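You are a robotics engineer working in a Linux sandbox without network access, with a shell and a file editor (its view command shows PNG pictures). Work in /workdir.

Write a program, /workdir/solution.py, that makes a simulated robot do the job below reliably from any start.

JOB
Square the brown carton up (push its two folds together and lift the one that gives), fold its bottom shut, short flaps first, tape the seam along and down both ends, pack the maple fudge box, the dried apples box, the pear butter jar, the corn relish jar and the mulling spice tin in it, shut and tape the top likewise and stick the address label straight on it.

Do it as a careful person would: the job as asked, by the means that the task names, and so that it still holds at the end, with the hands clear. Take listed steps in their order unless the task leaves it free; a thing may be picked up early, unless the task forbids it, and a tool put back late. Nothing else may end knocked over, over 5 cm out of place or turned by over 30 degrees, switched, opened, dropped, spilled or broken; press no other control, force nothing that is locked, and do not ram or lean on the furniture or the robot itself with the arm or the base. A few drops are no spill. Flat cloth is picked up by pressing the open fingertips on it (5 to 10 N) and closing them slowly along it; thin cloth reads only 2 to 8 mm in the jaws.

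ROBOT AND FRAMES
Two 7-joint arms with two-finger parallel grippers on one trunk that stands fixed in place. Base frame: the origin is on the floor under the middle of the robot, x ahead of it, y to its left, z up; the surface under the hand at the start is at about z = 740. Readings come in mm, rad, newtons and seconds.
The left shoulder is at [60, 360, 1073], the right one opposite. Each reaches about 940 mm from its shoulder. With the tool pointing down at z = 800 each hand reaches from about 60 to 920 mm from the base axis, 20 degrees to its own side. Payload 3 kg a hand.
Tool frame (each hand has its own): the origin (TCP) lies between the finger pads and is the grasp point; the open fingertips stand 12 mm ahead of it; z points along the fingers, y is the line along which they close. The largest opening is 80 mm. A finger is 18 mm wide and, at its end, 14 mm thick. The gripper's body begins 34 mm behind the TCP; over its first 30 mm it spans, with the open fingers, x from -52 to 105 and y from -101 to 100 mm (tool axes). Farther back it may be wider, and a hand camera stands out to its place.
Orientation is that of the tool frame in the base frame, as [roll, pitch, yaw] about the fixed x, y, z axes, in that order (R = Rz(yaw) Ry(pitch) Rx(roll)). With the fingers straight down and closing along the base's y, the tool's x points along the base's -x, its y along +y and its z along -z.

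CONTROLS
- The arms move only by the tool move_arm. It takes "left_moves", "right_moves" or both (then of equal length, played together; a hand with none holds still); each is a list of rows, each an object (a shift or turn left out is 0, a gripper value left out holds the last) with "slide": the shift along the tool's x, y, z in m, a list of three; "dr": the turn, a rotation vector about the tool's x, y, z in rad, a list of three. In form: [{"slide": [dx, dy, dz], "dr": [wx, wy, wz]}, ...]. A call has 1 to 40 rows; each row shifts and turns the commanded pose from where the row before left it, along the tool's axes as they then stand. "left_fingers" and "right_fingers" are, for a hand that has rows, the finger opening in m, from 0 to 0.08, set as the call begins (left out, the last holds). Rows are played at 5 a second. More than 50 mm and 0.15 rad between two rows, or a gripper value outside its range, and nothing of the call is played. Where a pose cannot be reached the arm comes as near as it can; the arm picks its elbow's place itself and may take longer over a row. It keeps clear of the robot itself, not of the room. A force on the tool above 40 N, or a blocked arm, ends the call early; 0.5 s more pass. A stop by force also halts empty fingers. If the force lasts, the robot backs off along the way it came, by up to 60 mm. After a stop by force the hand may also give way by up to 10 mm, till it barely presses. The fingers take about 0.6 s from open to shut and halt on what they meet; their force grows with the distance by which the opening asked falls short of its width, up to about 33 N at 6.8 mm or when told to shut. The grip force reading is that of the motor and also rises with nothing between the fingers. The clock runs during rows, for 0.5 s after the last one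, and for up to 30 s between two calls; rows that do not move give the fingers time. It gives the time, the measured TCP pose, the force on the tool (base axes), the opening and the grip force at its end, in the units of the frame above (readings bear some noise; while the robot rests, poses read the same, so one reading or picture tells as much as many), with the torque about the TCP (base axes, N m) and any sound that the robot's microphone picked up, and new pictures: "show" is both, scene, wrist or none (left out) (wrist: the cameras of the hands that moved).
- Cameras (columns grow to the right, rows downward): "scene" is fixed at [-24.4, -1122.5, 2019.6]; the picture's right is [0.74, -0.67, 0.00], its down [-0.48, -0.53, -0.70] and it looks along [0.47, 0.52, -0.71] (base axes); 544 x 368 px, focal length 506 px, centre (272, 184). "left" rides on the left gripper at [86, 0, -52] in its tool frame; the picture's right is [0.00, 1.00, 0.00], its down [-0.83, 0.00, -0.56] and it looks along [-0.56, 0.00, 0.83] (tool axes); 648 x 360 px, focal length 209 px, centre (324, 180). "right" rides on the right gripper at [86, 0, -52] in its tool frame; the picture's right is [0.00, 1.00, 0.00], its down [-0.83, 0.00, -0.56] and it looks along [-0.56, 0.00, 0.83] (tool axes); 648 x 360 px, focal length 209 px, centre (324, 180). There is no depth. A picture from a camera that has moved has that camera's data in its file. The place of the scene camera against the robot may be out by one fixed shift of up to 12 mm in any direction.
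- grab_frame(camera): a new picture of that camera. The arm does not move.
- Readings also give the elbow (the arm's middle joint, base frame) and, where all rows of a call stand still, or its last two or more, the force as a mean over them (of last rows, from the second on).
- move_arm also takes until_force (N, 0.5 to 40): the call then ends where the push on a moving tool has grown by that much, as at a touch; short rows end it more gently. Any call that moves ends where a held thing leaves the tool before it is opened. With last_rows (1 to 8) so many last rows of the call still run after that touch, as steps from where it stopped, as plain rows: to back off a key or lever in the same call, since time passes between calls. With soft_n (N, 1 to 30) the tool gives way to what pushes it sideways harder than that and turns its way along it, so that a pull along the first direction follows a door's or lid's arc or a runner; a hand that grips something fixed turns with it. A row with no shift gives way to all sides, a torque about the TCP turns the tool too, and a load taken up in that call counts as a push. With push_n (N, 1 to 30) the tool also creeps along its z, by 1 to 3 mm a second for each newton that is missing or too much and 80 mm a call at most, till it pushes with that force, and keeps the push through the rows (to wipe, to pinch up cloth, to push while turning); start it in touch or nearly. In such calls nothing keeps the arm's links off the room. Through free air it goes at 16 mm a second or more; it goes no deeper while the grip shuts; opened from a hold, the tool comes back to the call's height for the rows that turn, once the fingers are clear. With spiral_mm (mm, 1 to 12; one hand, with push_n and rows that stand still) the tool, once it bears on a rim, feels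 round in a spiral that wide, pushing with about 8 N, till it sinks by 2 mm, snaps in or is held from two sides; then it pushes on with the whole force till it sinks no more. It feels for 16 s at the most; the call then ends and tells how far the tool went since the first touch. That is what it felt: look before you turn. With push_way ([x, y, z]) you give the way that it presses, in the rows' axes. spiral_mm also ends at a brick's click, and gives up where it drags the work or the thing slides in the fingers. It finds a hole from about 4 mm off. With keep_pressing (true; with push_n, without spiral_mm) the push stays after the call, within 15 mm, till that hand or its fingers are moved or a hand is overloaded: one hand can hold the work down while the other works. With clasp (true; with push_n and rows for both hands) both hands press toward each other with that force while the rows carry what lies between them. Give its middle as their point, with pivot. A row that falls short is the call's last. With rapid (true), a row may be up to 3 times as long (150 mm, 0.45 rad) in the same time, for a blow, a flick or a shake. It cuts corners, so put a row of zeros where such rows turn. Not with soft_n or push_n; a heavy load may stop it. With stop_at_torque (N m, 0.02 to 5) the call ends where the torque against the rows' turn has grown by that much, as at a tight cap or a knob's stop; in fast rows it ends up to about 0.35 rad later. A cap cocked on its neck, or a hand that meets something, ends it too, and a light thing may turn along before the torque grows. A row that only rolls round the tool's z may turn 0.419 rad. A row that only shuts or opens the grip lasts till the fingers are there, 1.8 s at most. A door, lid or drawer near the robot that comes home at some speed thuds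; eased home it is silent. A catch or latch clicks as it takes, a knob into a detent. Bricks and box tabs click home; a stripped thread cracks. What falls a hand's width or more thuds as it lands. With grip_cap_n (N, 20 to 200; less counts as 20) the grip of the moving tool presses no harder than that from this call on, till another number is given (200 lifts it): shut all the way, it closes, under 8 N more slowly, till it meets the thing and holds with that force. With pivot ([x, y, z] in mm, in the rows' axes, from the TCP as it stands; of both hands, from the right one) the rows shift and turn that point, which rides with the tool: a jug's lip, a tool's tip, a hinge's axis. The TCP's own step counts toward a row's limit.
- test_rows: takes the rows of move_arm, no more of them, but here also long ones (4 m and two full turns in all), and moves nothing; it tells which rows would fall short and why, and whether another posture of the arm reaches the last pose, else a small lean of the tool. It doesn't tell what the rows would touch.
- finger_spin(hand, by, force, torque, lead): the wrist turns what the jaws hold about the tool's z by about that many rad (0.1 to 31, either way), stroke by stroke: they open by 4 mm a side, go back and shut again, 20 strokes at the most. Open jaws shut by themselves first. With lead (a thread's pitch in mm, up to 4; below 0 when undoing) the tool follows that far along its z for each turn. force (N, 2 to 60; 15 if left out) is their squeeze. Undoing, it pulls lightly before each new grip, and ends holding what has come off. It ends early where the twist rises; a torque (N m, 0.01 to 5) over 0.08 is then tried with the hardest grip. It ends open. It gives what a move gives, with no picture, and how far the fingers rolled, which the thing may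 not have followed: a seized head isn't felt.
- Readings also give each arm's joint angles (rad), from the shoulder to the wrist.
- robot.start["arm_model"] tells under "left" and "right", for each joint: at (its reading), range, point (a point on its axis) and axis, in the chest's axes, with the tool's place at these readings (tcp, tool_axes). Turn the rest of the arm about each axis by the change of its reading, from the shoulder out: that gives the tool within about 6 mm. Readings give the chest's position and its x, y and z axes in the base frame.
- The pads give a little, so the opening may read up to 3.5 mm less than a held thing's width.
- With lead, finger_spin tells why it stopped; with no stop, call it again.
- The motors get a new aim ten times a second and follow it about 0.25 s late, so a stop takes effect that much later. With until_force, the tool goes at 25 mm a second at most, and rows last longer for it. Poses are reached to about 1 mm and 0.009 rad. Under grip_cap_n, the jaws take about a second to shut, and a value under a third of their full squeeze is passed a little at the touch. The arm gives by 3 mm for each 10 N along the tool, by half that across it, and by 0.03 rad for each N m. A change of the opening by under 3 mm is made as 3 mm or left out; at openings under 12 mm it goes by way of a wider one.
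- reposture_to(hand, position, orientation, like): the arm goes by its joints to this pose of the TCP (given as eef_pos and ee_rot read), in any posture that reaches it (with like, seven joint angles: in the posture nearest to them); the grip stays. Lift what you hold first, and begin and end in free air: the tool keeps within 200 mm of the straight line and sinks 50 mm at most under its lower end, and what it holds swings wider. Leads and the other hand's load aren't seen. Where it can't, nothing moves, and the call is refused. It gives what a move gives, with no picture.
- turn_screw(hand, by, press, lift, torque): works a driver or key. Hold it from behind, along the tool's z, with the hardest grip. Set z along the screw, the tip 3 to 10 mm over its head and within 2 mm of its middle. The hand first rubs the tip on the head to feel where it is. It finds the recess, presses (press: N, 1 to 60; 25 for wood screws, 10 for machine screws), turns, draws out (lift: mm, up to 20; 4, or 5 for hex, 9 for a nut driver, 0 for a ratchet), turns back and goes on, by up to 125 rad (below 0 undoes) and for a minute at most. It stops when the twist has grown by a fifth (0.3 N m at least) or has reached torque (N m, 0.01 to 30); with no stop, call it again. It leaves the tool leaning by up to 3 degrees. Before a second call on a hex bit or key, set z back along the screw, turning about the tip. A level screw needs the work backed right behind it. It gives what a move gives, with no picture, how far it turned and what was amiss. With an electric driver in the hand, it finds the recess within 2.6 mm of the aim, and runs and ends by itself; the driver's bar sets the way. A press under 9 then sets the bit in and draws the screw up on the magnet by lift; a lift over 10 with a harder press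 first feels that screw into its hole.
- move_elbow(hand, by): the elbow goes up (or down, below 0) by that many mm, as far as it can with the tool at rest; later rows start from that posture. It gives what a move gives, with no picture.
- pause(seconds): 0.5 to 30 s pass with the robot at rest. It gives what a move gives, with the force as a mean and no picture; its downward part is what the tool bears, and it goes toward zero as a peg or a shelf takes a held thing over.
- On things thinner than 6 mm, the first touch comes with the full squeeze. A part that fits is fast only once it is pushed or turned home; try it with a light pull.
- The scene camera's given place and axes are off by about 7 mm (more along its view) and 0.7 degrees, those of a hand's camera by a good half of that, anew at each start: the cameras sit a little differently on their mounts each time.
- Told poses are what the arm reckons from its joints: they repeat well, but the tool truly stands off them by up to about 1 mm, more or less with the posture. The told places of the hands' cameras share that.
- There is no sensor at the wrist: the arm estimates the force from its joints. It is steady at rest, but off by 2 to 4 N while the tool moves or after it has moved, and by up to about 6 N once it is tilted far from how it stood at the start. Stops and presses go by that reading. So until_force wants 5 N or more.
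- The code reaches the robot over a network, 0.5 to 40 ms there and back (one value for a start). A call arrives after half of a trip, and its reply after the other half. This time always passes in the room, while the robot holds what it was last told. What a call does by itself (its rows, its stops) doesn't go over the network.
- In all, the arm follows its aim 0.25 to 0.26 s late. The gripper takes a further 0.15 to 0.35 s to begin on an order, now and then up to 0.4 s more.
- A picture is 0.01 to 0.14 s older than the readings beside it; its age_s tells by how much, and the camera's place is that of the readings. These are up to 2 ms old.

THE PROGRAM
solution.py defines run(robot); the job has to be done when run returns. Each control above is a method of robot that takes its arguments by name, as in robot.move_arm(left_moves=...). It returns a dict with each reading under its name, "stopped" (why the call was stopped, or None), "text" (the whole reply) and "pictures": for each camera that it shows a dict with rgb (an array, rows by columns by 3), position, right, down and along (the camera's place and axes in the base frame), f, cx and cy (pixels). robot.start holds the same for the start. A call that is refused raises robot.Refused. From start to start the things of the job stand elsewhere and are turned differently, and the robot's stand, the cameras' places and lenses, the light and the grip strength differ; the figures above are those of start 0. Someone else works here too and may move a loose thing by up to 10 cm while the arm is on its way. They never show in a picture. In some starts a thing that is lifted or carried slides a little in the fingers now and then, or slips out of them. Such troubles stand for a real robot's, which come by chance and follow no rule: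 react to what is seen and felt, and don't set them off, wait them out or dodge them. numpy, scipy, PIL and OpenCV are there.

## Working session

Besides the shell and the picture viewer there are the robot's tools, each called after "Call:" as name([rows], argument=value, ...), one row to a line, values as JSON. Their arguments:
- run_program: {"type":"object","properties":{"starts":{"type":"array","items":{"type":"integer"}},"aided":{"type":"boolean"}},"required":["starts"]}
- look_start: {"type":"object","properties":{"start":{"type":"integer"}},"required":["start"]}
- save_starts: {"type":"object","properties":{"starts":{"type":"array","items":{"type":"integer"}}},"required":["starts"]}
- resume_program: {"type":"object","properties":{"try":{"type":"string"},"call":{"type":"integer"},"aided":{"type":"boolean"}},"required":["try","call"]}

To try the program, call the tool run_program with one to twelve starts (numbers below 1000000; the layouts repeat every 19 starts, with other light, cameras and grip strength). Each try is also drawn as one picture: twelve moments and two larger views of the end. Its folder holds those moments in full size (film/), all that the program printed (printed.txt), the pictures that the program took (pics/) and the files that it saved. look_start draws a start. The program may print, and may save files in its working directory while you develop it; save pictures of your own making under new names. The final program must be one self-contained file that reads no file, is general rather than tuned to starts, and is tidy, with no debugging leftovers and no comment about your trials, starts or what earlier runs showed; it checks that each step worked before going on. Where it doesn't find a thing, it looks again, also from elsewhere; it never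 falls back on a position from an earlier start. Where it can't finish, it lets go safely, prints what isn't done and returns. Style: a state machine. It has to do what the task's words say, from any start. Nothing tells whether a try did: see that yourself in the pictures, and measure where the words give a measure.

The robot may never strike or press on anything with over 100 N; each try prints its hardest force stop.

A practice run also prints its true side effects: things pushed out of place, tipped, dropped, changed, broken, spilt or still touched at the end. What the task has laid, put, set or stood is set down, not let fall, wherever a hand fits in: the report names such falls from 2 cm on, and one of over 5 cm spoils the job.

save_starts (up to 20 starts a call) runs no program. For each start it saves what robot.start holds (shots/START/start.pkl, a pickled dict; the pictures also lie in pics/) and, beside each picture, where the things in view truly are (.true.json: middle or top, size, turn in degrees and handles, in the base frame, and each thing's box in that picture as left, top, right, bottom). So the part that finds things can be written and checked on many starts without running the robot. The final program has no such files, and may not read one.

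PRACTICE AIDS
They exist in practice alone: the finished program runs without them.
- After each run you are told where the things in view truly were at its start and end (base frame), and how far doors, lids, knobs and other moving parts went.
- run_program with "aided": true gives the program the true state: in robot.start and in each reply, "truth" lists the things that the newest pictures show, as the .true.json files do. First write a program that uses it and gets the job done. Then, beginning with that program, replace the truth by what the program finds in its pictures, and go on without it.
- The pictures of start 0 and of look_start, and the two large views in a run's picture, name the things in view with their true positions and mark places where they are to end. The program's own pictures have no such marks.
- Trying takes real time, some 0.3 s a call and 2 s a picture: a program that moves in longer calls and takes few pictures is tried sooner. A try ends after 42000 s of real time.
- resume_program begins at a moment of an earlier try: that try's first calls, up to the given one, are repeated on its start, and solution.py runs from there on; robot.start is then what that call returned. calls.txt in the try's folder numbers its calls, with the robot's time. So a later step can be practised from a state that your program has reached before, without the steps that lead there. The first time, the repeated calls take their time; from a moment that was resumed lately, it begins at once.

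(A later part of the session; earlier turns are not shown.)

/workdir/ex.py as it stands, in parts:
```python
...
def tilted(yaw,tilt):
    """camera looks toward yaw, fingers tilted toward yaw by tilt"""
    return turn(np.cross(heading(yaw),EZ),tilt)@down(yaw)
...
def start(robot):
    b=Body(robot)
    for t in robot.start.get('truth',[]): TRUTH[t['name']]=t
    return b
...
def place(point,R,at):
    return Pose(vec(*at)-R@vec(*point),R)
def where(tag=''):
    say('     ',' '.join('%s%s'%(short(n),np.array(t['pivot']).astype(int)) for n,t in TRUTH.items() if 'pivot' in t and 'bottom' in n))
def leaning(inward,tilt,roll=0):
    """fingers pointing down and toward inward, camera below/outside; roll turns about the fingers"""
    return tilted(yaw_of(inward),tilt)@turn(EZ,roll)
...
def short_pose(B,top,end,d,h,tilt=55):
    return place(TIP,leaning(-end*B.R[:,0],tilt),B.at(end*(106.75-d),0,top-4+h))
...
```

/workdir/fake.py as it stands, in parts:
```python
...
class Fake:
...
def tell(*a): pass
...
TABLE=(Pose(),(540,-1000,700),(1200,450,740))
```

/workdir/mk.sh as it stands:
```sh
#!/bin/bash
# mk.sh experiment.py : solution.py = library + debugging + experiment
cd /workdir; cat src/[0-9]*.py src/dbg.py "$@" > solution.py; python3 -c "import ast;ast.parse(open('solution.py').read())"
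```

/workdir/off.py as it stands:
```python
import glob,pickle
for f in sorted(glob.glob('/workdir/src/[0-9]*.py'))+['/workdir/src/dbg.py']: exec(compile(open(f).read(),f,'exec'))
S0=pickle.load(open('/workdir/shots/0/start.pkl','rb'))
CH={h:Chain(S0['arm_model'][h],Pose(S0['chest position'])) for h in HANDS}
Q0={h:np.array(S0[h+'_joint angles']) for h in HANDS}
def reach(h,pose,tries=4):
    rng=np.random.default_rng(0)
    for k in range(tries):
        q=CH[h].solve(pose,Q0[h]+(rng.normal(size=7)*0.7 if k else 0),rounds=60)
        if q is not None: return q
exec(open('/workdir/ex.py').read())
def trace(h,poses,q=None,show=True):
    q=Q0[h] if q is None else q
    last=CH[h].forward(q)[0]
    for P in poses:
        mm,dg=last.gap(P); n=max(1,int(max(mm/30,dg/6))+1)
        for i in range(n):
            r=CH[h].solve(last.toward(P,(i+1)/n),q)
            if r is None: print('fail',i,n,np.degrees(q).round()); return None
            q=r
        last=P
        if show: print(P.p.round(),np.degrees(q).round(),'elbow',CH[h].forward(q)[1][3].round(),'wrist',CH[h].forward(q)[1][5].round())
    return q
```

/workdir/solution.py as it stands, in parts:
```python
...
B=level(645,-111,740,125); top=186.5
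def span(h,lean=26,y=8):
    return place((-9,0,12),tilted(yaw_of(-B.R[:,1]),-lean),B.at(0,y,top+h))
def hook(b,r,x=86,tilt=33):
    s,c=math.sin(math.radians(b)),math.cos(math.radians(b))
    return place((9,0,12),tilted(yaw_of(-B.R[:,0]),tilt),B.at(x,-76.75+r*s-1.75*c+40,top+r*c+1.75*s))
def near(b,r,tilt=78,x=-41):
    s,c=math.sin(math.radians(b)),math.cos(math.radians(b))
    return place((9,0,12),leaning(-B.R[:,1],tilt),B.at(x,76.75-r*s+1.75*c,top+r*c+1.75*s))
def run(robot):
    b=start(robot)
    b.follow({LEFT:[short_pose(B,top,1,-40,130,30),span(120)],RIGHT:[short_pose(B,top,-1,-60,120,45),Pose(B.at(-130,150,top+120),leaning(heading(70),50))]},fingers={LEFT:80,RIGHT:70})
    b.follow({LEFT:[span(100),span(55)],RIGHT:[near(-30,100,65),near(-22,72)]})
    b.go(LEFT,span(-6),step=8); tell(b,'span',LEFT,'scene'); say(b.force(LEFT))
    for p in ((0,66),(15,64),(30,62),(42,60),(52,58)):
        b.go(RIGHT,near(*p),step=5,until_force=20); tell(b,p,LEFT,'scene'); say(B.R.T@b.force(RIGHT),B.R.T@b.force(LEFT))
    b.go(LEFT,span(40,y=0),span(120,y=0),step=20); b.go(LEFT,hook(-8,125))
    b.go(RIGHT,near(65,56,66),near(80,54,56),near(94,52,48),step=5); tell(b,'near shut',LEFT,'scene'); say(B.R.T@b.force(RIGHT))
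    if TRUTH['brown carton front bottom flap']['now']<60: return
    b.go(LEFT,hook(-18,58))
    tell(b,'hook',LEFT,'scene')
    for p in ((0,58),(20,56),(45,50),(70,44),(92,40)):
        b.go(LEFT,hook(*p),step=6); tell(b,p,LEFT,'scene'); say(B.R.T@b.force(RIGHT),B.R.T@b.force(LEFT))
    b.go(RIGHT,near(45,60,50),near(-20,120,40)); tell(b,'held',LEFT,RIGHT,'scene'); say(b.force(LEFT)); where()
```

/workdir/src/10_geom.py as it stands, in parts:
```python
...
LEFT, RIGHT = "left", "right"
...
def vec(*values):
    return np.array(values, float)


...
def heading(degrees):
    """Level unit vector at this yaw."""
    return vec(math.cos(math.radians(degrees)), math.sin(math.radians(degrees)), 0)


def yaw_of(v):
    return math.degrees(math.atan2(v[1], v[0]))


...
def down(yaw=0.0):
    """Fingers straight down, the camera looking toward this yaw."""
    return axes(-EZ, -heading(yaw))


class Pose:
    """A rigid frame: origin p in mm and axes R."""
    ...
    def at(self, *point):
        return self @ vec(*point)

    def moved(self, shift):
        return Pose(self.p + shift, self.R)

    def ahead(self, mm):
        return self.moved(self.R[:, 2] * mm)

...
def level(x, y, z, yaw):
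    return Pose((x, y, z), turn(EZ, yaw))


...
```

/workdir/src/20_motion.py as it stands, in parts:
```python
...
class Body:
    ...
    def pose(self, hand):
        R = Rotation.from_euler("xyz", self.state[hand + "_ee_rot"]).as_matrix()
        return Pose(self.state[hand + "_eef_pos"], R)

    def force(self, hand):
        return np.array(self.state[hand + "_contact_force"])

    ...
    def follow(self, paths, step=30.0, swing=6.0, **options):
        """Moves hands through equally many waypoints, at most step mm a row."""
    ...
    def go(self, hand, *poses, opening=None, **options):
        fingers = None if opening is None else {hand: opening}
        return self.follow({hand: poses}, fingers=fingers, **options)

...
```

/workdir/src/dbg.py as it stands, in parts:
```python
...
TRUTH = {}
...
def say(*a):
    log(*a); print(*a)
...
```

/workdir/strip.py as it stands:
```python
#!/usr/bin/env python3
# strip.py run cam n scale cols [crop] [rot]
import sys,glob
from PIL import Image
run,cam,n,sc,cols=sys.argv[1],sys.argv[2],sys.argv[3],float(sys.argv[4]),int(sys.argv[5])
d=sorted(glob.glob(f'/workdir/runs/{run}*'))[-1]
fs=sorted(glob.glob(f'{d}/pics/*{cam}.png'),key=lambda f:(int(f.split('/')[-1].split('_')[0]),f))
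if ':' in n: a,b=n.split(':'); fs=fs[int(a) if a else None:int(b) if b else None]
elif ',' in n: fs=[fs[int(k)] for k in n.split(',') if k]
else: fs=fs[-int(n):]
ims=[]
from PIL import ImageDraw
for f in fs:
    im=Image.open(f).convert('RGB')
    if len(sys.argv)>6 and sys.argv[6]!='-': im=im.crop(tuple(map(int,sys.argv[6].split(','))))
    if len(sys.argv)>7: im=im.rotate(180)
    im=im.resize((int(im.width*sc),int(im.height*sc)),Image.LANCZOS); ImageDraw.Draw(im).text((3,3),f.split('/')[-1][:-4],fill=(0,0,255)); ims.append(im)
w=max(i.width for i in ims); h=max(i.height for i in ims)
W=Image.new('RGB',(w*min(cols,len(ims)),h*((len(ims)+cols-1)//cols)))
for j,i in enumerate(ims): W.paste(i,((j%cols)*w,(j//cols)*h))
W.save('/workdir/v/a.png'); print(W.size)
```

Call:
resume_program(try="029_start9", call=111, aided=true)

```text
start 9: the program ran to its end; ended at 194 s after 47 calls; force stops 1, the hardest at 45 N; side effects: parcel back bottom is still touched; parcel front bottom is still touched; picture: runs/034_start9/film.png
truly, at the start (base frame, mm): brown carton middle [727.0, -182.0, 742.0], turned -106.0 degrees; maple fudge box middle [707.0, 4.0, 758.0], turned 53.0 degrees; brown carton inside top [680.0, -169.0, 818.0], turned -106.0 degrees; dried apples box middle [704.0, 121.0, 762.0], turned 91.0 degrees; pear butter jar middle [726.0, 271.0, 763.0], turned 123.0 degrees; corn relish jar middle [620.0, 98.0, 763.0], turned -109.0 degrees; mulling spice tin middle [610.0, 195.0, 760.0], turned 166.0 degrees; address label middle [881.0, 99.0, 815.0], turned -112.0 degrees; brown carton back bottom flap middle [596.0, -301.0, 751.0], turned to 0.0 degrees (shut 90.0, open 0.0); brown carton back wall middle [687.0, -327.0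, 751.0], turned to 178.0 degrees (shut 90.0, open 0.0); brown carton front bottom flap middle [637.0, -157.0, 742.0], turned to 0.0 degrees (shut 90.0, open 0.0); brown carton back top flap middle [777.0, -352.0, 751.0], turned to 0.0 degrees (shut 90.0, open 0.0); brown carton left bottom flap middle [649.0, -129.0, 748.0], turned to 0.0 degrees (shut 90.0, open 0.0); brown carton left wall middle [735.0, -153.0, 748.0], turned to 2.0 degrees (shut 90.0, open 0.0); label feeder middle [905.0, 89.0, 777.0], turned -112.0 degrees; brown carton front top flap middle [818.0, -208.0, 742.0], turned to 0.0 degrees (shut 90.0, open 0.0)
truly, at the end (base frame, mm): brown carton middle [563.0, -177.0, 871.0], turned -45.0 degrees; brown carton inside top [617.0, -123.0, 921.0], turned -45.0 degrees; dried apples box middle [790.0, 370.0, 762.0], turned 180.0 degrees; corn relish jar middle [601.0, 371.0, 763.0], turned -89.0 degrees; address label middle [881.0, 99.0, 815.0], turned -112.0 degrees; brown carton left bottom flap middle [570.0, -78.0, 924.0], turned to 89.0 degrees (shut 90.0, open 0.0); brown carton back bottom flap middle [676.0, -73.0, 965.0], turned to 0.6 degrees (shut 90.0, open 0.0); brown carton front bottom flap middle [587.0, -153.0, 944.0], turned to 64.4 degrees (shut 90.0, open 0.0); brown carton left wall middle [544.0, -49.0, 871.0], turned to 87.4 degrees (shut 90.0, open 0.0); brown carton back wall middle [676.0, -73.0, 871.0], turned to 92.6 degrees (shut 90.0, open 0.0); brown carton right bottom flap middle [669.0, -173.0, 925.0], turned to 86.9 degrees (shut 90.0, open 0.0); brown carton left top flap middle [544.0, -49.0, 782.0], turned to -0.0 degrees (shut 90.0, open 0.0); brown carton right wall middle [695.0, -201.0, 872.0], turned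 to 87.4 degrees (shut 90.0, open 0.0); brown carton front top flap middle [564.0, -176.0, 778.0], turned to 2.0 degrees (shut 90.0, open 0.0); brown carton right top flap middle [695.0, -201.0, 782.0], turned to -0.1 degrees (shut 90.0, open 0.0); label feeder middle [905.0, 89.0, 777.0], turned -112.0 degrees
truly, parts that move: brown carton back bottom flap turns from 90 (shut) to 0 (open) degrees: 0 at the start, 0 to 8.1 on the way, 0.6 at the end; brown carton back wall turns from 90 (shut) to 0 (open) degrees: 178 at the start, 90.8 to 178 on the way, 92.6 at the end; brown carton front bottom flap turns from 90 (shut) to 0 (open) degrees: 0 at the start, 0 to 90 on the way, 64.4 at the end; brown carton back top flap turns from 90 (shut) to 0 (open) degrees: 0 at the start, 0 to 2 on the way, 2 at the end; brown carton left bottom flap turns from 90 (shut) to 0 (open) degrees: 0 at the start, 0 to 92.8 on the way, 89 at the end; brown carton left wall turns from 90 (shut) to 0 (open) degrees: 2 at the start, 2 to 89.2 on the way, 87.4 at the end; brown carton front top flap turns from 90 (shut) to 0 (open) degrees: 0 at the start, -1 to 8.7 on the way, 2 at the end; brown carton right bottom flap turns from 90 (shut) to 0 (open) degrees: 53.3 at the start, 53.3 to 92.6 on the way, 86.9 at the end
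#5 span [580, -152, 871] -55.0 90 fb=0 ft=0 kb=0 kt=0 kw=91 lb=92 lw=88 rb=92 rw=88
[ 0.2 -0.1  4.3]
#8 (0, 66) [581, -152, 871] -55.0 90 fb=1 ft=0 kb=0 kt=0 kw=91 lb=92 lw=88 rb=92 rw=88
[-1.2  3.  -1.3] [-0.6 -0.3  3.8]
#11 (15, 64) [582, -151, 871] -55.0 90 fb=12 ft=0 kb=0 kt=1 kw=92 lb=92 lw=88 rb=92 rw=88
[-0.1  5.6  3.4] [-2.3 -3.1  3.5]
#14 (30, 62) [582, -151, 871] -55.0 90 fb=27 ft=-1 kb=0 kw=92 lb=92 rb=92 rt=0 rw=87
[-0.9  5.5  3.8] [-1.7 -3.7  3.7]
#17 (42, 60) [582, -151, 871] -55.0 90 fb=39 ft=0 kb=0 kw=92 lb=92 rb=92 rt=0 rw=87
[-0.8  3.6  6.7] [-1.8 -3.   4. ]
#20 (52, 58) [581, -151, 871] -55.0 90 fb=50 ft=0 kb=0 kw=92 lb=92 rb=92 rt=0 rw=87
[-1.7  1.9  6.1] [-0.9 -1.6  3.8]
#25 near shut [580, -152, 871] -55.0 90 fb=90 ft=1 kb=0 kw=92 lb=89 lw=87 rb=89 rt=0 rw=87
[0.1 1.9 7.8]
#28 hook [580, -152, 871] -55.0 90 fb=90 ft=1 kb=0 kw=92 lb=89 lw=87 rb=89 rt=0 rw=87
#31 (0, 58) [580, -152, 871] -55.0 90 fb=90 ft=1 kb=0 kw=92 lb=89 lw=87 rb=89 rt=0 rw=87
[0.2 1.5 5.8] [-1.3 -1.9  1. ]
#34 (20, 56) [571, -160, 871] -52.0 90 fb=90 ft=6 kb=3 kw=92 lb=89 lw=87 rb=89 rt=0 rw=87
[0.2 1.5 5.9] [ 0.5 -2.6  1.7]
#37 (45, 50) [563, -169, 871] -48.0 90 fb=90 ft=7 kb=4 kw=92 lb=89 lt=0 lw=87 rb=89 rt=0 rw=87
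[0.2 1.7 5.7] [ 0.  -3.8  4.8]
#40 (70, 44) [562, -169, 871] -48.0 90 fb=90 ft=8 kb=8 kw=92 lb=89 lt=0 lw=87 rb=89 rt=0 rw=87
[0.2 1.2 3.9] [-0.8 -2.9 34.3]
  #41 t=192 L[595 -42 979] e[ 1.3  1.2 36.8]/3.8 F[2.  0.1 4.9] w80.1 stopped in row 2 (left hand): the force on the tool passed its limit at 45 N (the readings are from after the stop); the commanded pose is now the measured one
#43 (92, 40) [563, -176, 871] -45.0 90 fb=89 ft=1 kb=0 kw=92 lb=89 lt=0 lw=87 rb=89 rt=0 rw=87
[1.1 1.3 2.4] [-1.1 -1.7  4.9]
#47 held [563, -177, 871] -45.0 90 fb=64 ft=2 kb=0 kw=92 lb=89 lt=0 lw=87 rb=86 rt=0 rw=87
[1.9 1.4 5.7]
      rb[ 695 -201  923] lb[544 -49 923] kb[676 -73 927] fb[ 563 -177  927]
```

```bash
cd /workdir; python3 - <<'EOF'
s=open('e1.py').read()
s=s[:s.index('def run(robot)')]
open('e0.py','w').write(s)
EOF
cat > e1.py <<'EOF'
def run(robot):
    b=start(robot)
    b.go(RIGHT,near(94,52,48).moved(vec(0,0,-6)),step=3); say(b.force(RIGHT))
    b.go(LEFT,hook(-18,66))
    for p in ((0,64),(20,58),(45,50),(70,44),(94,40)):
        b.go(LEFT,hook(*p),step=6); tell(b,p,'scene'); say(B.R.T@b.force(RIGHT),B.R.T@b.force(LEFT))
    b.go(RIGHT,near(45,60,50),near(-20,120,40)); tell(b,'held',LEFT,RIGHT,'scene'); say(b.force(LEFT)); where()
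    say(TRUTH.get('red tape gun'))
EOF
./mk.sh ex.py e0.py e1.py; sed -n '134,137p' runs/034_start9/calls.txt; tail -3 runs/034_start9/calls.txt; head -3 runs/034_start9/calls.txt
```

```text
134 184.2 s move_arm
135 184.2 s grab_frame
136 184.2 s grab_frame
137 185.4 s move_arm
156 194.0 s grab_frame
157 194.1 s grab_frame
158 194.1 s grab_frame
1 2.8 s move_arm
2 5.1 s move_arm
3 9.2 s move_arm
```

Call:
resume_program(try="034_start9", call=136, aided=true)

```text
start 9: the program ran to its end; ended at 196 s after 16 calls; force stops 2, the hardest at 45 N; side effects: parcel back bottom is still touched; parcel front bottom is still touched; picture: runs/035_start9/film.png
truly, at the start (base frame, mm): brown carton middle [727.0, -182.0, 742.0], turned -106.0 degrees; maple fudge box middle [707.0, 4.0, 758.0], turned 53.0 degrees; brown carton inside top [680.0, -169.0, 818.0], turned -106.0 degrees; dried apples box middle [704.0, 121.0, 762.0], turned 91.0 degrees; pear butter jar middle [726.0, 271.0, 763.0], turned 123.0 degrees; corn relish jar middle [620.0, 98.0, 763.0], turned -109.0 degrees; mulling spice tin middle [610.0, 195.0, 760.0], turned 166.0 degrees; address label middle [881.0, 99.0, 815.0], turned -112.0 degrees; brown carton back bottom flap middle [596.0, -301.0, 751.0], turned to 0.0 degrees (shut 90.0, open 0.0); brown carton back wall middle [687.0, -327.0, 751.0], turned to 178.0 degrees (shut 90.0, open 0.0); brown carton front bottom flap middle [637.0, -157.0, 742.0], turned to 0.0 degrees (shut 90.0, open 0.0); brown carton back top flap middle [777.0, -352.0, 751.0], turned to 0.0 degrees (shut 90.0, open 0.0); brown carton left bottom flap middle [649.0, -129.0, 748.0], turned to 0.0 degrees (shut 90.0, open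 0.0); brown carton left wall middle [735.0, -153.0, 748.0], turned to 2.0 degrees (shut 90.0, open 0.0); label feeder middle [905.0, 89.0, 777.0], turned -112.0 degrees; brown carton front top flap middle [818.0, -208.0, 742.0], turned to 0.0 degrees (shut 90.0, open 0.0)
truly, at the end (base frame, mm): brown carton middle [553.0, -175.0, 871.0], turned -54.0 degrees; maple fudge box middle [690.0, 370.0, 758.0], turned 0.0 degrees; brown carton inside top [615.0, -130.0, 921.0], turned -54.0 degrees; dried apples box middle [790.0, 370.0, 762.0], turned 180.0 degrees; corn relish jar middle [601.0, 371.0, 763.0], turned -89.0 degrees; address label middle [881.0, 99.0, 815.0], turned -112.0 degrees; brown carton left bottom flap middle [575.0, -78.0, 924.0], turned to 89.2 degrees (shut 90.0, open 0.0); brown carton back bottom flap middle [680.0, -90.0, 965.0], turned to 1.2 degrees (shut 90.0, open 0.0); brown carton left wall middle [554.0, -46.0, 871.0], turned to 87.4 degrees (shut 90.0, open 0.0); brown carton front bottom flap middle [582.0, -154.0, 939.0], turned to 71.1 degrees (shut 90.0, open 0.0); brown carton back wall middle [681.0, -89.0, 872.0], turned to 92.6 degrees (shut 90.0, open 0.0); brown carton right bottom flap middle [659.0, -187.0, 925.0], turned to 87.6 degrees (shut 90.0, open 0.0); brown carton left top flap middle [554.0, -46.0, 781.0], turned to -0.0 degrees (shut 90.0, open 0.0); brown carton back top flap middle [681.0, -89.0, 778.0], turned to -0.1 degrees (shut 90.0, open 0.0); brown carton right wall middle [681.0, -218.0, 872.0], turned to 87.4 degrees (shut 90.0, open 0.0); brown carton front top flap middle [556.0, -174.0, 778.0], turned to 4.1 degrees (shut 90.0, open 0.0)
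truly, parts that move: brown carton back bottom flap turns from 90 (shut) to 0 (open) degrees: 0 at the start, 0 to 4.4 on the way, 1.2 at the end; brown carton back wall turns from 90 (shut) to 0 (open) degrees: 178 at the start, 90.8 to 178 on the way, 92.6 at the end; brown carton front bottom flap turns from 90 (shut) to 0 (open) degrees: 0 at the start, 0 to 90.4 on the way, 71.1 at the end; brown carton back top flap turns from 90 (shut) to 0 (open) degrees: 0 at the start, -0.1 to 0 on the way, -0.1 at the end; brown carton left bottom flap turns from 90 (shut) to 0 (open) degrees: 0 at the start, 0 to 92.8 on the way, 89.2 at the end; brown carton left wall turns from 90 (shut) to 0 (open) degrees: 2 at the start, 2 to 89.2 on the way, 87.4 at the end; brown carton front top flap turns from 90 (shut) to 0 (open) degrees: 0 at the start, 0 to 12 on the way, 4.1 at the end; brown carton right bottom flap turns from 90 (shut) to 0 (open) degrees: 53.3 at the start, 53.3 to 92.6 on the way, 87.6 at the end
[-1.1 -1.3 28.2]
#4 (0, 64) [580, -152, 871] -55.0 90 fb=90 ft=1 kb=0 kw=92 lb=90 lw=87 rb=90 rt=0 rw=87
[-0.3  1.3 27.8] [-0.1 -1.7  0.9]
#6 (20, 58) [568, -161, 870] -55.0 90 fb=90 ft=12 kb=4 kw=92 lb=90 lw=87 rb=90 rt=0 rw=87
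[-0.4  1.4 25.8] [-0.6 -4.1  2.6]
  #7 t=191 L[604 -35 987] e[5.2 4.6 9.2]/0.4 F[1.5 0.8 2.2] w80.1 stopped in row 4 (right hand): the force on the tool passed its limit at 40 N (the readings are from after the stop); the commanded pose is now the measured one
#8 (45, 50) [558, -168, 871] -55.0 90 fb=89 ft=6 kb=1 kw=92 lb=89 lw=87 rb=89 rt=0 rw=87
[-1.1  0.5  2.2] [-0.2 -1.7  2.2]
#10 (70, 44) [553, -174, 871] -53.0 90 fb=86 ft=7 kb=3 kw=92 lb=89 lw=87 rb=89 rt=0 rw=87
[-1.3  1.1  2.2] [ 2.4 -3.2 20.4]
  #11 t=194 L[597 -41 969] e[ 3.3  2.  29. ]/3.4 F[2.8 1.  1.4] w80.1 stopped in row 3 (left hand): the force on the tool passed its limit at 45 N (the readings are from after the stop); the commanded pose is now the measured one
#12 (94, 40) [554, -176, 871] -53.0 90 fb=85 ft=4 kb=1 kw=92 lb=89 lw=87 rb=89 rt=0 rw=87
[-1.3  1.   2. ] [-0.8 -2.9  1.4]
#16 held [553, -175, 871] -54.0 90 fb=71 ft=4 kb=1 kt=0 kw=92 lb=89 lt=0 lw=87 rb=87 rt=0 rw=87
[1.4 1.5 3.2]
      rb[ 680 -218  923] fb[ 553 -175  927] kb[681 -89 927] lb[554 -46 923]
None
```

```bash
cd /workdir; cat > e1.py <<'EOF'
def run(robot):
    b=start(robot)
    b.go(RIGHT,near(62,52,82),near(76,45,86),near(94,41,89),step=5); tell(b,'near shut',RIGHT,'scene'); say(B.R.T@b.force(RIGHT),b.pose(RIGHT).p-b.aim[RIGHT].p)
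    H=lambda *p: hook(*p,x=50)
    b.go(LEFT,H(-8,125),H(-18,66))
    for p in ((0,64),(20,60),(45,52),(70,44),(92,40)):
        b.go(LEFT,H(*p).moved(B.R[:,1]*min(6,p[0]/3)),step=6); tell(b,p,'scene'); say(B.R.T@b.force(RIGHT),B.R.T@b.force(LEFT))
        if p[0]==45 and TRUTH['brown carton back bottom flap']['now']<20: return
    b.go(RIGHT,near(60,45,85),near(-50,90,75)); tell(b,'held',LEFT,RIGHT,'scene'); say(b.force(LEFT)); where()
EOF
cat > /tmp/t3.py <<'EOF'
exec(open('/workdir/fake.py').read()); exec(open('/workdir/e0.py').read()); exec(open('/workdir/e1.py').read())
f=Fake({LEFT:np.radians([-4,16,37,113,10,24,-33]),RIGHT:np.radians([1,10,14,135,152,45,-167])},(80,70)); f.obst={'table':TABLE}
f.obst['box']=(B,(-108,-78,0),(108,78,186))
TRUTH['brown carton back bottom flap']={'now':90}
run(f)
EOF
python3 /tmp/t3.py;  ./mk.sh ex.py e0.py e1.py
```

```text
1  R[-1 19 12 139 154 67 -174]  Rfing-box:-1 Rbody1-box:6
2  L[3 27 32 108 1 18 -28]  Rfing-box:-1
3  L[5 26 31 110 1 17 -26]  Rfing-box:-1
4  L[7 25 31 113 0 15 -23]  Rfing-box:-1
5  L[10 25 29 114 -1 12 -21]  Rfing-box:-1
6  L[12 27 27 115 -2 9 -20]  Rfing-box:-1
7  L[12 29 26 115 -3 8 -20]  Rfing-box:-1 Rbody1-Lfing:8 Lfing-Rbody1:8
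8  R[-3 -9 12 154 143 46 -158]  Lbody1-Rbody2:-5 Rbody1-Lbody1:-3 Lbody1-Rbody1:0 Rbody1-Lfing:10 Rbody1-Lbody2:10
```

```bash
cd /workdir; sed -i 's/b.go(RIGHT,near(60,45,85),near(-50,90,75))/P=b.aim[RIGHT].moved(vec(0,0,8)+B.R[:,1]*3); b.go(RIGHT,P,P.moved(B.R[:,1]*70))/' e1.py; python3 /tmp/t3.py | tail -1;  ./mk.sh ex.py e0.py e1.py
```

```text
8  R[-4 10 11 151 150 72 -172]  Rfing-box:6 Rbody2-Lbody1:7 Lbody1-Rbody2:8 Rbody1-Lfing:11
```

Call:
resume_program(try="034_start9", call=133, aided=true)

```text
start 9: the program ran to its end; ended at 190 s after 10 calls; force stops 0; side effects: parcel left bottom is still touched; parcel front bottom is still touched; parcel back bottom is still touched; picture: runs/036_start9/film.png
truly, at the start (base frame, mm): brown carton middle [727.0, -182.0, 742.0], turned -106.0 degrees; maple fudge box middle [707.0, 4.0, 758.0], turned 53.0 degrees; brown carton inside top [680.0, -169.0, 818.0], turned -106.0 degrees; dried apples box middle [704.0, 121.0, 762.0], turned 91.0 degrees; pear butter jar middle [726.0, 271.0, 763.0], turned 123.0 degrees; corn relish jar middle [620.0, 98.0, 763.0], turned -109.0 degrees; mulling spice tin middle [610.0, 195.0, 760.0], turned 166.0 degrees; address label middle [881.0, 99.0, 815.0], turned -112.0 degrees; brown carton back bottom flap middle [596.0, -301.0, 751.0], turned to 0.0 degrees (shut 90.0, open 0.0); brown carton back wall middle [687.0, -327.0, 751.0], turned to 178.0 degrees (shut 90.0, open 0.0); brown carton front bottom flap middle [637.0, -157.0, 742.0], turned to 0.0 degrees (shut 90.0, open 0.0); brown carton back top flap middle [777.0, -352.0, 751.0], turned to 0.0 degrees (shut 90.0, open 0.0); brown carton left bottom flap middle [649.0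, -129.0, 748.0], turned to 0.0 degrees (shut 90.0, open 0.0); brown carton left wall middle [735.0, -153.0, 748.0], turned to 2.0 degrees (shut 90.0, open 0.0); label feeder middle [905.0, 89.0, 777.0], turned -112.0 degrees; brown carton front top flap middle [818.0, -208.0, 742.0], turned to 0.0 degrees (shut 90.0, open 0.0)
truly, at the end (base frame, mm): brown carton middle [620.0, -122.0, 871.0], turned -32.0 degrees; address label middle [881.0, 99.0, 815.0], turned -112.0 degrees; brown carton front bottom flap middle [613.0, -133.0, 963.0], turned to -12.5 degrees (shut 90.0, open 0.0); brown carton left bottom flap middle [596.0, -24.0, 949.0], turned to 54.5 degrees (shut 90.0, open 0.0); brown carton back bottom flap middle [705.0, 0.0, 974.0], turned to -0.4 degrees (shut 90.0, open 0.0); brown carton right bottom flap middle [727.0, -101.0, 950.0], turned to 53.2 degrees (shut 90.0, open 0.0); brown carton left wall middle [573.0, -2.0, 875.0], turned to 86.6 degrees (shut 90.0, open 0.0); brown carton back wall middle [708.0, 4.0, 880.0], turned to 93.4 degrees (shut 90.0, open 0.0); label feeder middle [905.0, 89.0, 777.0], turned -112.0 degrees
truly, parts that move: brown carton back bottom flap turns from 90 (shut) to 0 (open) degrees: 0 at the start, -0.4 to 0.1 on the way, -0.4 at the end; brown carton back wall turns from 90 (shut) to 0 (open) degrees: 178 at the start, 90.8 to 178 on the way, 93.4 at the end; brown carton front bottom flap turns from 90 (shut) to 0 (open) degrees: 0 at the start, -12.5 to 50 on the way, -12.5 at the end; brown carton back top flap turns from 90 (shut) to 0 (open) degrees: 0 at the start, 0 to 0 on the way, 0 at the end; brown carton left bottom flap turns from 90 (shut) to 0 (open) degrees: 0 at the start, 0 to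 92.8 on the way, 54.5 at the end; brown carton left wall turns from 90 (shut) to 0 (open) degrees: 2 at the start, 2 to 89.2 on the way, 86.6 at the end; brown carton front top flap turns from 90 (shut) to 0 (open) degrees: 0 at the start, 0 to 0 on the way, 0 at the end; brown carton right bottom flap turns from 90 (shut) to 0 (open) degrees: 53.3 at the start, 53.2 to 92.6 on the way, 53.2 at the end
#3 near shut [616, -128, 871] -55.0 90 fb=24 kb=0 kw=92 lb=88 lw=87 rb=78 rt=0 rw=87
[-0.5  1.3  8.5] [ 0.6 -0.1  1.4]
#6 (0, 64) [615, -128, 871] -55.0 90 fb=13 kb=0 kw=92 lb=87 lw=87 rb=67 rw=87
[-0.1  2.9  8.6] [ 0.  -2.7  2.3]
#8 (20, 60) [619, -124, 871] -38.0 87 fb=1 kb=0 kw=92 lb=52 lw=87 rb=53 rw=87
[0.4 1.2 0.7] [-0.8 -3.6  1.7]
#10 (45, 52) [620, -122, 871] -32.0 87 fb=-12 kb=0 kw=93 lb=54 lw=86 rb=53 rw=86
[ 0.   3.2 -3. ] [-1.  -4.9  7.6]
```

```bash
cd /workdir; head -3 runs/036_start9/log.txt | cut -c1-200; ls runs/036_start9/pics | grep png | head -3; python3 strip.py 034 left 4,5 0.8 2;  cp v/a.png v/b.png; python3 strip.py 036 right 0, 0.8 1; python3 - <<'EOF'
from PIL import Image
a=Image.open('/workdir/v/b.png'); b=Image.open('/workdir/v/a.png'); W=Image.new('RGB',(a.width,a.height*2)); W.paste(a,(0,0)); W.paste(b,(0,a.height)); W.save('/workdir/v/a.png')
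EOF
```

```text
  #1 t=184 R[ 630 -172  936] e[ 0.6 -0.1  1.4]/0.4 F[-0.8 -1.2  8.5] w70.0 
  #2 picture right
  #3 picture scene
172_right.png
173_scene.png
176_scene.png
(1036, 288)
(518, 288)
```

View /workdir/v/a.png

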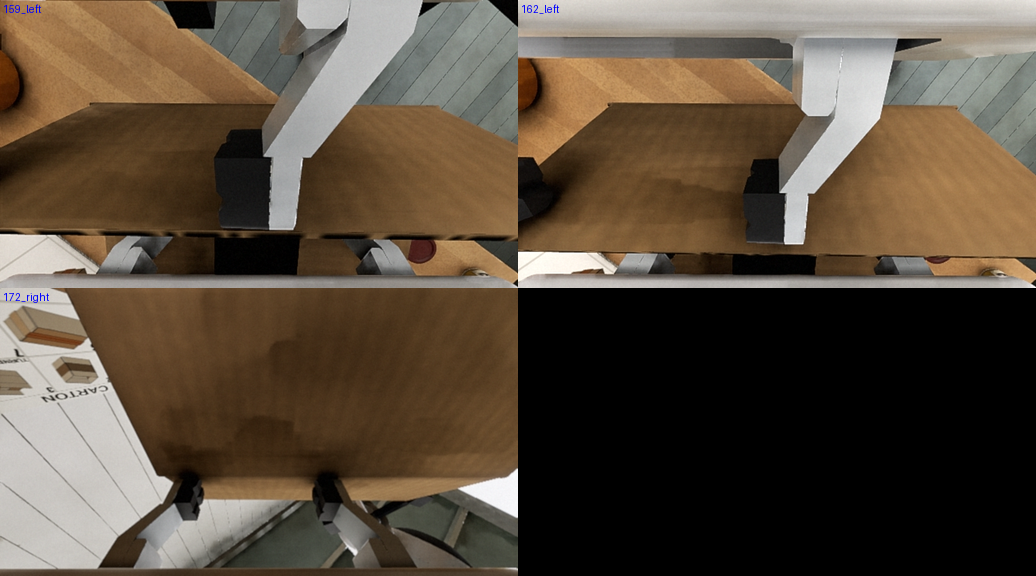

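```bash
cd /workdir; cat > e1.py <<'EOF'
def run(robot):
    b=start(robot)
    b.go(RIGHT,near(66,55,80),step=4); tell(b,'near 66','scene'); say(B.R.T@b.force(RIGHT),B.R.T@b.force(LEFT))
    H=lambda *p: hook(*p,x=-16,tilt=36)
    b.go(LEFT,span(-6).ahead(-30).moved(-B.R[:,1]*-4),span(60,y=-6),span(120,y=0),step=20)
    b.go(LEFT,H(-8,125),H(-14,66)); tell(b,'hook','scene')
    b.go(RIGHT,near(78,48,86),near(94,42,89),step=5); tell(b,'near shut',RIGHT,'scene'); say(B.R.T@b.force(RIGHT),b.pose(RIGHT).p-b.aim[RIGHT].p)
    for p in ((0,64),(20,60),(45,52),(70,44),(92,40)):
        b.go(LEFT,H(*p).moved(B.R[:,1]*min(4,p[0]/3)),step=6); tell(b,p,'scene'); say(B.R.T@b.force(RIGHT),B.R.T@b.force(LEFT))
        if p[0]==45 and TRUTH['brown carton back bottom flap']['now']<20: return
    P=b.aim[RIGHT].moved(vec(0,0,8)+B.R[:,1]*3); b.go(RIGHT,P,P.moved(B.R[:,1]*70)); tell(b,'held',LEFT,RIGHT,'scene'); say(b.force(LEFT)); where()
EOF
sed -i 's/\[-4,16,37,113,10,24,-33\]/[23,55,19,58,9,78,68]/' /tmp/t3.py; python3 /tmp/t3.py;  ./mk.sh ex.py e0.py e1.py
```

```text
1  R[1 13 13 135 153 49 -168]  Rblack-Lcam:6 Lcam-Rblack:6 Lfing-box:7
2  L[25 57 20 35 8 98 73]  
3  L[8 37 31 94 -9 20 -20]  
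4  R[-1 19 12 139 154 66 -174]  Rfing-box:-1 Rbody1-box:3
5  L[9 36 31 96 -9 19 -18]  Rfing-box:-1
6  L[11 35 30 99 -10 17 -15]  Rfing-box:-1
7  L[14 36 28 100 -11 14 -13]  Rfing-box:-1
8  L[15 37 26 101 -11 11 -13]  Rfing-box:-1 Rtip-Ltip:6 Ltip-Rfing:7 Ltip-Rtip:8 Lcam-box:8
9  L[16 39 26 101 -12 10 -12]  Rtip-Ltip:-3 Lcam-box:-3 Rfing-box:-1 Lfing-Rfing:0 Ltip-Rtip:1
10  R[-4 10 11 151 150 72 -172]  Lfing-Rtip:-4 Ltip-Rtip:-4 Lfing-Rfing:-4 Lcam-box:-3 Rtip-Lfing:-2
```

```bash
cd /workdir; sed -i 's/x=-16,tilt=36/x=46,tilt=28/' e1.py; python3 /tmp/t3.py | tail -5;  ./mk.sh ex.py e0.py e1.py
```

```text
6  L[8 26 30 108 -6 23 -18]  Rfing-box:-1
7  L[10 27 29 110 -7 20 -15]  Rfing-box:-1
8  L[12 28 27 111 -8 17 -14]  Rfing-box:-1 Ltip-Rfing:11 Rfing-Ltip:11
9  L[12 30 26 111 -9 16 -14]  Rfing-box:-1 Ltip-Rfing:9 Rfing-Ltip:9 Lfing-Rbody1:9 Rbody1-Lfing:9
10  R[-4 10 11 151 150 72 -172]  Rbody2-Lbody1:5 Lbody1-Rbody2:5 Rfing-box:6 Ltip-Rfing:9 Rfing-Ltip:9
```

Call:
resume_program(try="034_start9", call=131, aided=true)

```text
start 9: the program ran to its end; ended at 190 s after 14 calls; force stops 0; side effects: parcel left bottom is still touched; parcel front bottom is still touched; parcel back bottom is still touched; picture: runs/037_start9/film.png
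truly, at the start (base frame, mm): brown carton middle [727.0, -182.0, 742.0], turned -106.0 degrees; maple fudge box middle [707.0, 4.0, 758.0], turned 53.0 degrees; brown carton inside top [680.0, -169.0, 818.0], turned -106.0 degrees; dried apples box middle [704.0, 121.0, 762.0], turned 91.0 degrees; pear butter jar middle [726.0, 271.0, 763.0], turned 123.0 degrees; corn relish jar middle [620.0, 98.0, 763.0], turned -109.0 degrees; mulling spice tin middle [610.0, 195.0, 760.0], turned 166.0 degrees; address label middle [881.0, 99.0, 815.0], turned -112.0 degrees; brown carton back bottom flap middle [596.0, -301.0, 751.0], turned to 0.0 degrees (shut 90.0, open 0.0); brown carton back wall middle [687.0, -327.0, 751.0], turned to 178.0 degrees (shut 90.0, open 0.0); brown carton front bottom flap middle [637.0, -157.0, 742.0], turned to 0.0 degrees (shut 90.0, open 0.0); brown carton back top flap middle [777.0, -352.0, 751.0], turned to 0.0 degrees (shut 90.0, open 0.0); brown carton left bottom flap middle [649.0, -129.0, 748.0], turned to 0.0 degrees (shut 90.0, open 0.0); brown carton left wall middle [735.0, -153.0, 748.0], turned to 2.0 degrees (shut 90.0, open 0.0); label feeder middle [905.0, 89.0, 777.0], turned -112.0 degrees; brown carton front top flap middle [818.0, -208.0, 742.0], turned to 0.0 degrees (shut 90.0, open 0.0)
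truly, at the end (base frame, mm): brown carton middle [617.0, -116.0, 873.0], turned -9.0 degrees; brown carton inside top [626.0, -46.0, 930.0], turned -9.0 degrees; dried apples box middle [790.0, 370.0, 762.0], turned 180.0 degrees; address label middle [881.0, 99.0, 815.0], turned -112.0 degrees; brown carton front bottom flap middle [613.0, -125.0, 966.0], turned to 0.7 degrees (shut 90.0, open 0.0); brown carton left bottom flap middle [554.0, -38.0, 951.0], turned to 57.0 degrees (shut 90.0, open 0.0); brown carton right bottom flap middle [704.0, -59.0, 957.0], turned to 53.2 degrees (shut 90.0, open 0.0); brown carton back bottom flap middle [641.0, 25.0, 982.0], turned to -0.3 degrees (shut 90.0, open 0.0); brown carton back wall middle [645.0, 34.0, 889.0], turned to 92.2 degrees (shut 90.0, open 0.0); brown carton left wall middle [525.0, -25.0, 879.0], turned to 87.8 degrees (shut 90.0, open 0.0); brown carton front top flap middle [620.0, -109.0, 779.0], turned to -3.1 degrees (shut 90.0, open 0.0); label feeder middle [905.0, 89.0, 777.0], turned -112.0 degrees
truly, parts that move: brown carton back bottom flap turns from 90 (shut) to 0 (open) degrees: 0 at the start, -0.3 to 0.1 on the way, -0.3 at the end; brown carton back wall turns from 90 (shut) to 0 (open) degrees: 178 at the start, 90.8 to 178 on the way, 92.2 at the end; brown carton front bottom flap turns from 90 (shut) to 0 (open) degrees: 0 at the start, 0 to 60.5 on the way, 0.7 at the end; brown carton back top flap turns from 90 (shut) to 0 (open) degrees: 0 at the start, 0 to 0 on the way, 0 at the end; brown carton left bottom flap turns from 90 (shut) to 0 (open) degrees: 0 at the start, 0 to 93.6 on the way, 57 at the end; brown carton left wall turns from 90 (shut) to 0 (open) degrees: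 2 at the start, 2 to 89.2 on the way, 87.8 at the end; brown carton front top flap turns from 90 (shut) to 0 (open) degrees: 0 at the start, -6.2 to 0 on the way, -3.1 at the end; brown carton right bottom flap turns from 90 (shut) to 0 (open) degrees: 53.3 at the start, 53.2 to 93.1 on the way, 53.2 at the end
#2 near 66 [583, -150, 871] -55.0 90 fb=60 ft=-2 kb=0 kw=92 lb=93 lw=87 rb=93 rt=0 rw=87
[-0.6  9.7 15.7] [-4.5 -8.7  1. ]
#5 hook [613, -129, 871] -54.0 90 fb=26 ft=-5 kb=0 kw=92 lb=88 lw=87 rb=78 rt=0 rw=87
#8 near shut [616, -127, 871] -54.0 90 fb=23 ft=-6 kb=0 kw=92 lb=88 lw=87 rb=77 rt=0 rw=87
[-0.1  2.   8.8] [0.5 0.1 0.7]
#10 (0, 64) [616, -127, 871] -54.0 90 fb=12 kb=0 kw=92 lb=87 lw=87 rb=66 rw=87
[-0.1  3.4  9.1] [-0.7 -3.2  1.3]
#12 (20, 60) [617, -125, 871] -29.0 90 fb=0 kb=0 kw=92 lb=53 lw=87 rb=53 rw=87
[-1.   1.8 -0.9] [ 0.5 -2.1  1.6]
#14 (45, 52) [617, -116, 873] -9.0 84 fb=0 ft=-3 kb=0 kw=92 lb=56 lw=87 rb=53 rw=87
[-1.3  3.  -1.1] [-1.  -4.8  7.2]
```

```bash
cd /workdir; cat > e0.py <<'EOF'
B=level(645,-111,740,125); top=186.5
def span(h,y=-42):
    return place((0,0,12),down(yaw_of(B.R[:,1])),B.at(0,y,top+h))
def hook(b,r,x=62,tilt=28):
    s,c=math.sin(math.radians(b)),math.cos(math.radians(b))
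    return place((9,0,12),tilted(yaw_of(-B.R[:,0]),tilt),B.at(x,-76.75+r*s-1.75*c+40,top+r*c+1.75*s))
def near(b,r,tilt=78,x=-28):
    s,c=math.sin(math.radians(b)),math.cos(math.radians(b))
    return place((9,0,12),leaning(-B.R[:,1],tilt),B.at(x,76.75-r*s+1.75*c,top+r*c+1.75*s))
EOF
cat > e1.py <<'EOF'
def run(robot):
    b=start(robot)
    b.follow({LEFT:[short_pose(B,top,1,-40,130,30),span(120)],RIGHT:[short_pose(B,top,-1,-60,120,45),Pose(B.at(-130,150,top+120),leaning(heading(70),50))]},fingers={LEFT:80,RIGHT:70})
    b.follow({LEFT:[span(100),span(55)],RIGHT:[near(-30,100,65),near(-22,72)]})
    b.go(LEFT,span(-6),step=8); tell(b,'span',LEFT,'scene'); say(b.force(LEFT))
    for p in ((0,66),(15,64),(30,62),(45,58),(62,52,82),(78,46,86),(94,42,89)):
        b.go(RIGHT,near(*p),step=5,until_force=20); tell(b,p,'scene'); say(B.R.T@b.force(RIGHT),B.R.T@b.force(LEFT))
    if TRUTH['brown carton front bottom flap']['now']<60: return
    b.go(LEFT,span(60),span(120),step=20)
    b.go(LEFT,hook(-8,125),hook(-14,66)); tell(b,'hook','scene')
    for p in ((0,64),(20,60),(45,52),(70,44),(92,40)):
        b.go(LEFT,hook(*p).moved(B.R[:,1]*min(4,p[0]/3)),step=6); tell(b,p,'scene'); say(B.R.T@b.force(RIGHT),B.R.T@b.force(LEFT))
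        if p[0]==45 and TRUTH['brown carton back bottom flap']['now']<20: return
    P=b.aim[RIGHT].moved(vec(0,0,8)+B.R[:,1]*3); b.go(RIGHT,P,P.moved(B.R[:,1]*70)); tell(b,'held',LEFT,RIGHT,'scene'); say(b.force(LEFT)); where()
EOF
cat > /tmp/t2.py <<'EOF'
exec(open('/workdir/fake.py').read()); exec(open('/workdir/e0.py').read()); exec(open('/workdir/e1.py').read())
ql=trace(LEFT,[Pose((600,0,1100),down(-55)),short_pose(B,top,1,-30,70)],show=False); qr=trace(RIGHT,[Pose((600,-400,1100),down(125)),short_pose(B,top,-1,-30,70)],show=False)
f=Fake({LEFT:ql,RIGHT:qr},(40,40)); f.obst={'table':TABLE}
f.obst['box']=(B,(-108,-78,0),(108,78,186))
TRUTH['brown carton front bottom flap']=TRUTH['brown carton back bottom flap']={'now':90}
run(f)
EOF
python3 /tmp/t2.py;  ./mk.sh ex.py e0.py e1.py
```

```text
1  L[21 49 29 51 -22 84 -102] R[-8 -2 2 132 63 56 -116]  
2  L[19 49 29 60 -22 75 -100] R[-1 -4 13 149 149 47 -161]  
3  L[19 52 28 65 -23 68 -99]  
4  R[0 -1 14 144 150 45 -162]  
5  R[0 2 15 141 151 44 -164]  
6  R[1 5 15 139 152 44 -165]  
7  R[1 8 15 137 153 45 -167]  
8  R[1 12 14 137 155 52 -170]  
9  R[0 15 14 139 155 60 -173]  Rbody1-box:8
10  R[0 18 13 139 155 67 -175]  Rfing-box:-1 Rbody1-box:4
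11  L[21 49 29 51 -22 84 -102]  Rfing-box:-1
12  L[10 24 24 108 4 25 -28]  Rfing-box:-1
13  L[11 23 24 109 4 24 -27]  Rfing-box:-1
14  L[13 22 24 112 3 22 -24]  Rfing-box:-1
15  L[15 23 23 114 2 19 -22]  Rfing-box:-1
16  L[16 25 22 114 1 16 -21]  Rfing-box:-1
17  L[17 27 22 114 0 14 -21]  Rfing-box:-1 Lfing-Rbody1:9 Rbody1-Lfing:9
18  R[-3 9 12 152 152 72 -173]  Rbody2-Lbody1:6 Rfing-box:6 Lbody1-Rbody2:8
```

Call:
resume_program(try="029_start9", call=111, aided=true)

```text
start 9: the program ran to its end; ended at 192 s after 36 calls; force stops 0; side effects: parcel back bottom is still touched; parcel front bottom is still touched; picture: runs/038_start9/film.png
truly, at the start (base frame, mm): brown carton middle [727.0, -182.0, 742.0], turned -106.0 degrees; maple fudge box middle [707.0, 4.0, 758.0], turned 53.0 degrees; brown carton inside top [680.0, -169.0, 818.0], turned -106.0 degrees; dried apples box middle [704.0, 121.0, 762.0], turned 91.0 degrees; pear butter jar middle [726.0, 271.0, 763.0], turned 123.0 degrees; corn relish jar middle [620.0, 98.0, 763.0], turned -109.0 degrees; mulling spice tin middle [610.0, 195.0, 760.0], turned 166.0 degrees; address label middle [881.0, 99.0, 815.0], turned -112.0 degrees; brown carton back bottom flap middle [596.0, -301.0, 751.0], turned to 0.0 degrees (shut 90.0, open 0.0); brown carton back wall middle [687.0, -327.0, 751.0], turned to 178.0 degrees (shut 90.0, open 0.0); brown carton front bottom flap middle [637.0, -157.0, 742.0], turned to 0.0 degrees (shut 90.0, open 0.0); brown carton back top flap middle [777.0, -352.0, 751.0], turned to 0.0 degrees (shut 90.0, open 0.0); brown carton left bottom flap middle [649.0, -129.0, 748.0], turned to 0.0 degrees (shut 90.0, open 0.0); brown carton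 left wall middle [735.0, -153.0, 748.0], turned to 2.0 degrees (shut 90.0, open 0.0); label feeder middle [905.0, 89.0, 777.0], turned -112.0 degrees; brown carton front top flap middle [818.0, -208.0, 742.0], turned to 0.0 degrees (shut 90.0, open 0.0)
truly, at the end (base frame, mm): brown carton middle [582.0, -153.0, 871.0], turned -55.0 degrees; brown carton inside top [646.0, -109.0, 921.0], turned -55.0 degrees; address label middle [881.0, 99.0, 815.0], turned -112.0 degrees; brown carton left bottom flap middle [607.0, -55.0, 924.0], turned to 89.4 degrees (shut 90.0, open 0.0); brown carton front bottom flap middle [613.0, -131.0, 933.0], turned to 81.0 degrees (shut 90.0, open 0.0); brown carton back bottom flap middle [681.0, -91.0, 930.0], turned to 85.0 degrees (shut 90.0, open 0.0); brown carton left wall middle [587.0, -23.0, 871.0], turned to 87.8 degrees (shut 90.0, open 0.0); brown carton right bottom flap middle [687.0, -167.0, 924.0], turned to 89.5 degrees (shut 90.0, open 0.0); brown carton back wall middle [712.0, -70.0, 871.0], turned to 92.2 degrees (shut 90.0, open 0.0); brown carton right wall middle [708.0, -199.0, 871.0], turned to 87.8 degrees (shut 90.0, open 0.0); brown carton left top flap middle [587.0, -23.0, 782.0], turned to -0.0 degrees (shut 90.0, open 0.0); brown carton right top flap middle [708.0, -199.0, 782.0], turned to -0.1 degrees (shut 90.0, open 0.0); label feeder middle [905.0, 89.0, 777.0], turned -112.0 degrees
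truly, parts that move: brown carton back bottom flap turns from 90 (shut) to 0 (open) degrees: 0 at the start, 0 to 87.3 on the way, 85 at the end; brown carton back wall turns from 90 (shut) to 0 (open) degrees: 178 at the start, 90.8 to 178 on the way, 92.2 at the end; brown carton front bottom flap turns from 90 (shut) to 0 (open) degrees: 0 at the start, 0 to 88.4 on the way, 81 at the end; brown carton back top flap turns from 90 (shut) to 0 (open) degrees: 0 at the start, 0 to 2.4 on the way, 2.4 at the end; brown carton left bottom flap turns from 90 (shut) to 0 (open) degrees: 0 at the start, 0 to 92 on the way, 89.4 at the end; brown carton left wall turns from 90 (shut) to 0 (open) degrees: 2 at the start, 2 to 89.2 on the way, 87.8 at the end; brown carton front top flap turns from 90 (shut) to 0 (open) degrees: 0 at the start, -0.6 to 1.5 on the way, -0.5 at the end; brown carton right bottom flap turns from 90 (shut) to 0 (open) degrees: 53.3 at the start, 53.3 to 91.8 on the way, 89.5 at the end
#5 span [581, -154, 871] -55.0 90 fb=0 ft=0 kb=0 kt=0 kw=92 lb=92 rb=91 rt=0 rw=88
[0.6 1.2 6.3]
#7 (0, 66) [581, -154, 871] -55.0 90 fb=2 ft=0 kb=0 kt=0 kw=92 rb=91 rt=0 rw=88
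[ 0.4  3.3 -1. ] [ 0.2 -0.8  6.4]
#9 (15, 64) [582, -153, 871] -55.0 90 fb=13 ft=0 kb=0 kt=1 kw=92 rb=91 rt=0 rw=87
[0.5 6.  3.2] [-1.3 -3.6  6.3]
#11 (30, 62) [582, -153, 871] -55.0 90 fb=28 ft=0 kb=0 kt=1 kw=92 rb=91 rt=0 rw=87
[0.4 4.6 5.3] [-1.4 -3.4  6. ]
#13 (45, 58) [582, -153, 871] -55.0 90 fb=43 ft=0 kb=0 kt=1 kw=92 rb=91 rt=0 rw=87
[-0.6  3.6  7.2] [-0.5 -2.1  6.2]
#15 (62, 52, 82) [582, -153, 871] -55.0 90 fb=60 ft=0 kb=0 kt=1 kw=92 rb=91 rt=0 rw=87
[-0.9  3.4  4.8] [-1.5 -2.4  4.9]
#17 (78, 46, 86) [582, -153, 871] -55.0 90 fb=75 ft=0 kb=0 kt=1 kw=92 rb=91 rt=0 rw=87
[-0.3  1.1  6.7] [-0.6 -1.7  5.2]
#19 (94, 42, 89) [581, -153, 871] -55.0 90 fb=88 ft=0 kb=0 kt=1 kw=92 rb=91 rt=0 rw=87
[ 1.6  0.2 13.7] [ 0.3 -1.2  4.6]
#22 hook [581, -153, 871] -55.0 90 fb=88 ft=0 kb=0 kt=1 kw=92 rb=89 rt=0 rw=87
#24 (0, 64) [581, -153, 871] -55.0 90 fb=88 ft=0 kb=1 kt=1 kw=92 rb=89 rt=0 rw=87
[ 1.1  0.3 13.1] [-1.4 -2.4  1.7]
#26 (20, 60) [580, -154, 871] -55.0 90 fb=88 ft=1 kb=20 kt=0 kw=92 rb=89 rt=0 rw=87
[ 1.1  4.1 14.1] [-0.3 -6.7  3.6]
#28 (45, 52) [580, -154, 871] -55.0 90 fb=88 ft=1 kb=44 kt=0 kw=92 rb=89 rt=0 rw=87
[ 1.   3.2 13.6] [ 0.5 -4.3  7.1]
#30 (70, 44) [581, -154, 871] -55.0 90 fb=88 ft=0 kb=67 kt=1 kw=92 rb=89 rt=0 rw=87
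[ 1.   0.9 12.8] [ 0.5 -1.7  7.7]
#32 (92, 40) [582, -153, 871] -55.0 90 fb=88 ft=0 kb=87 kt=1 kw=92 rb=89 rt=0 rw=87
[-0.  -0.6 12.1] [-1.5  1.   7.8]
#36 held [582, -153, 871] -55.0 90 fb=81 ft=0 kb=85 kw=92 lb=89 lt=0 lw=87 rb=89 rt=0 rw=87
[ 2.2 -1.3  9.9]
      rb[ 708 -199  923] lb[587 -23 923] kb[712 -70 927] fb[ 582 -153  927]
```

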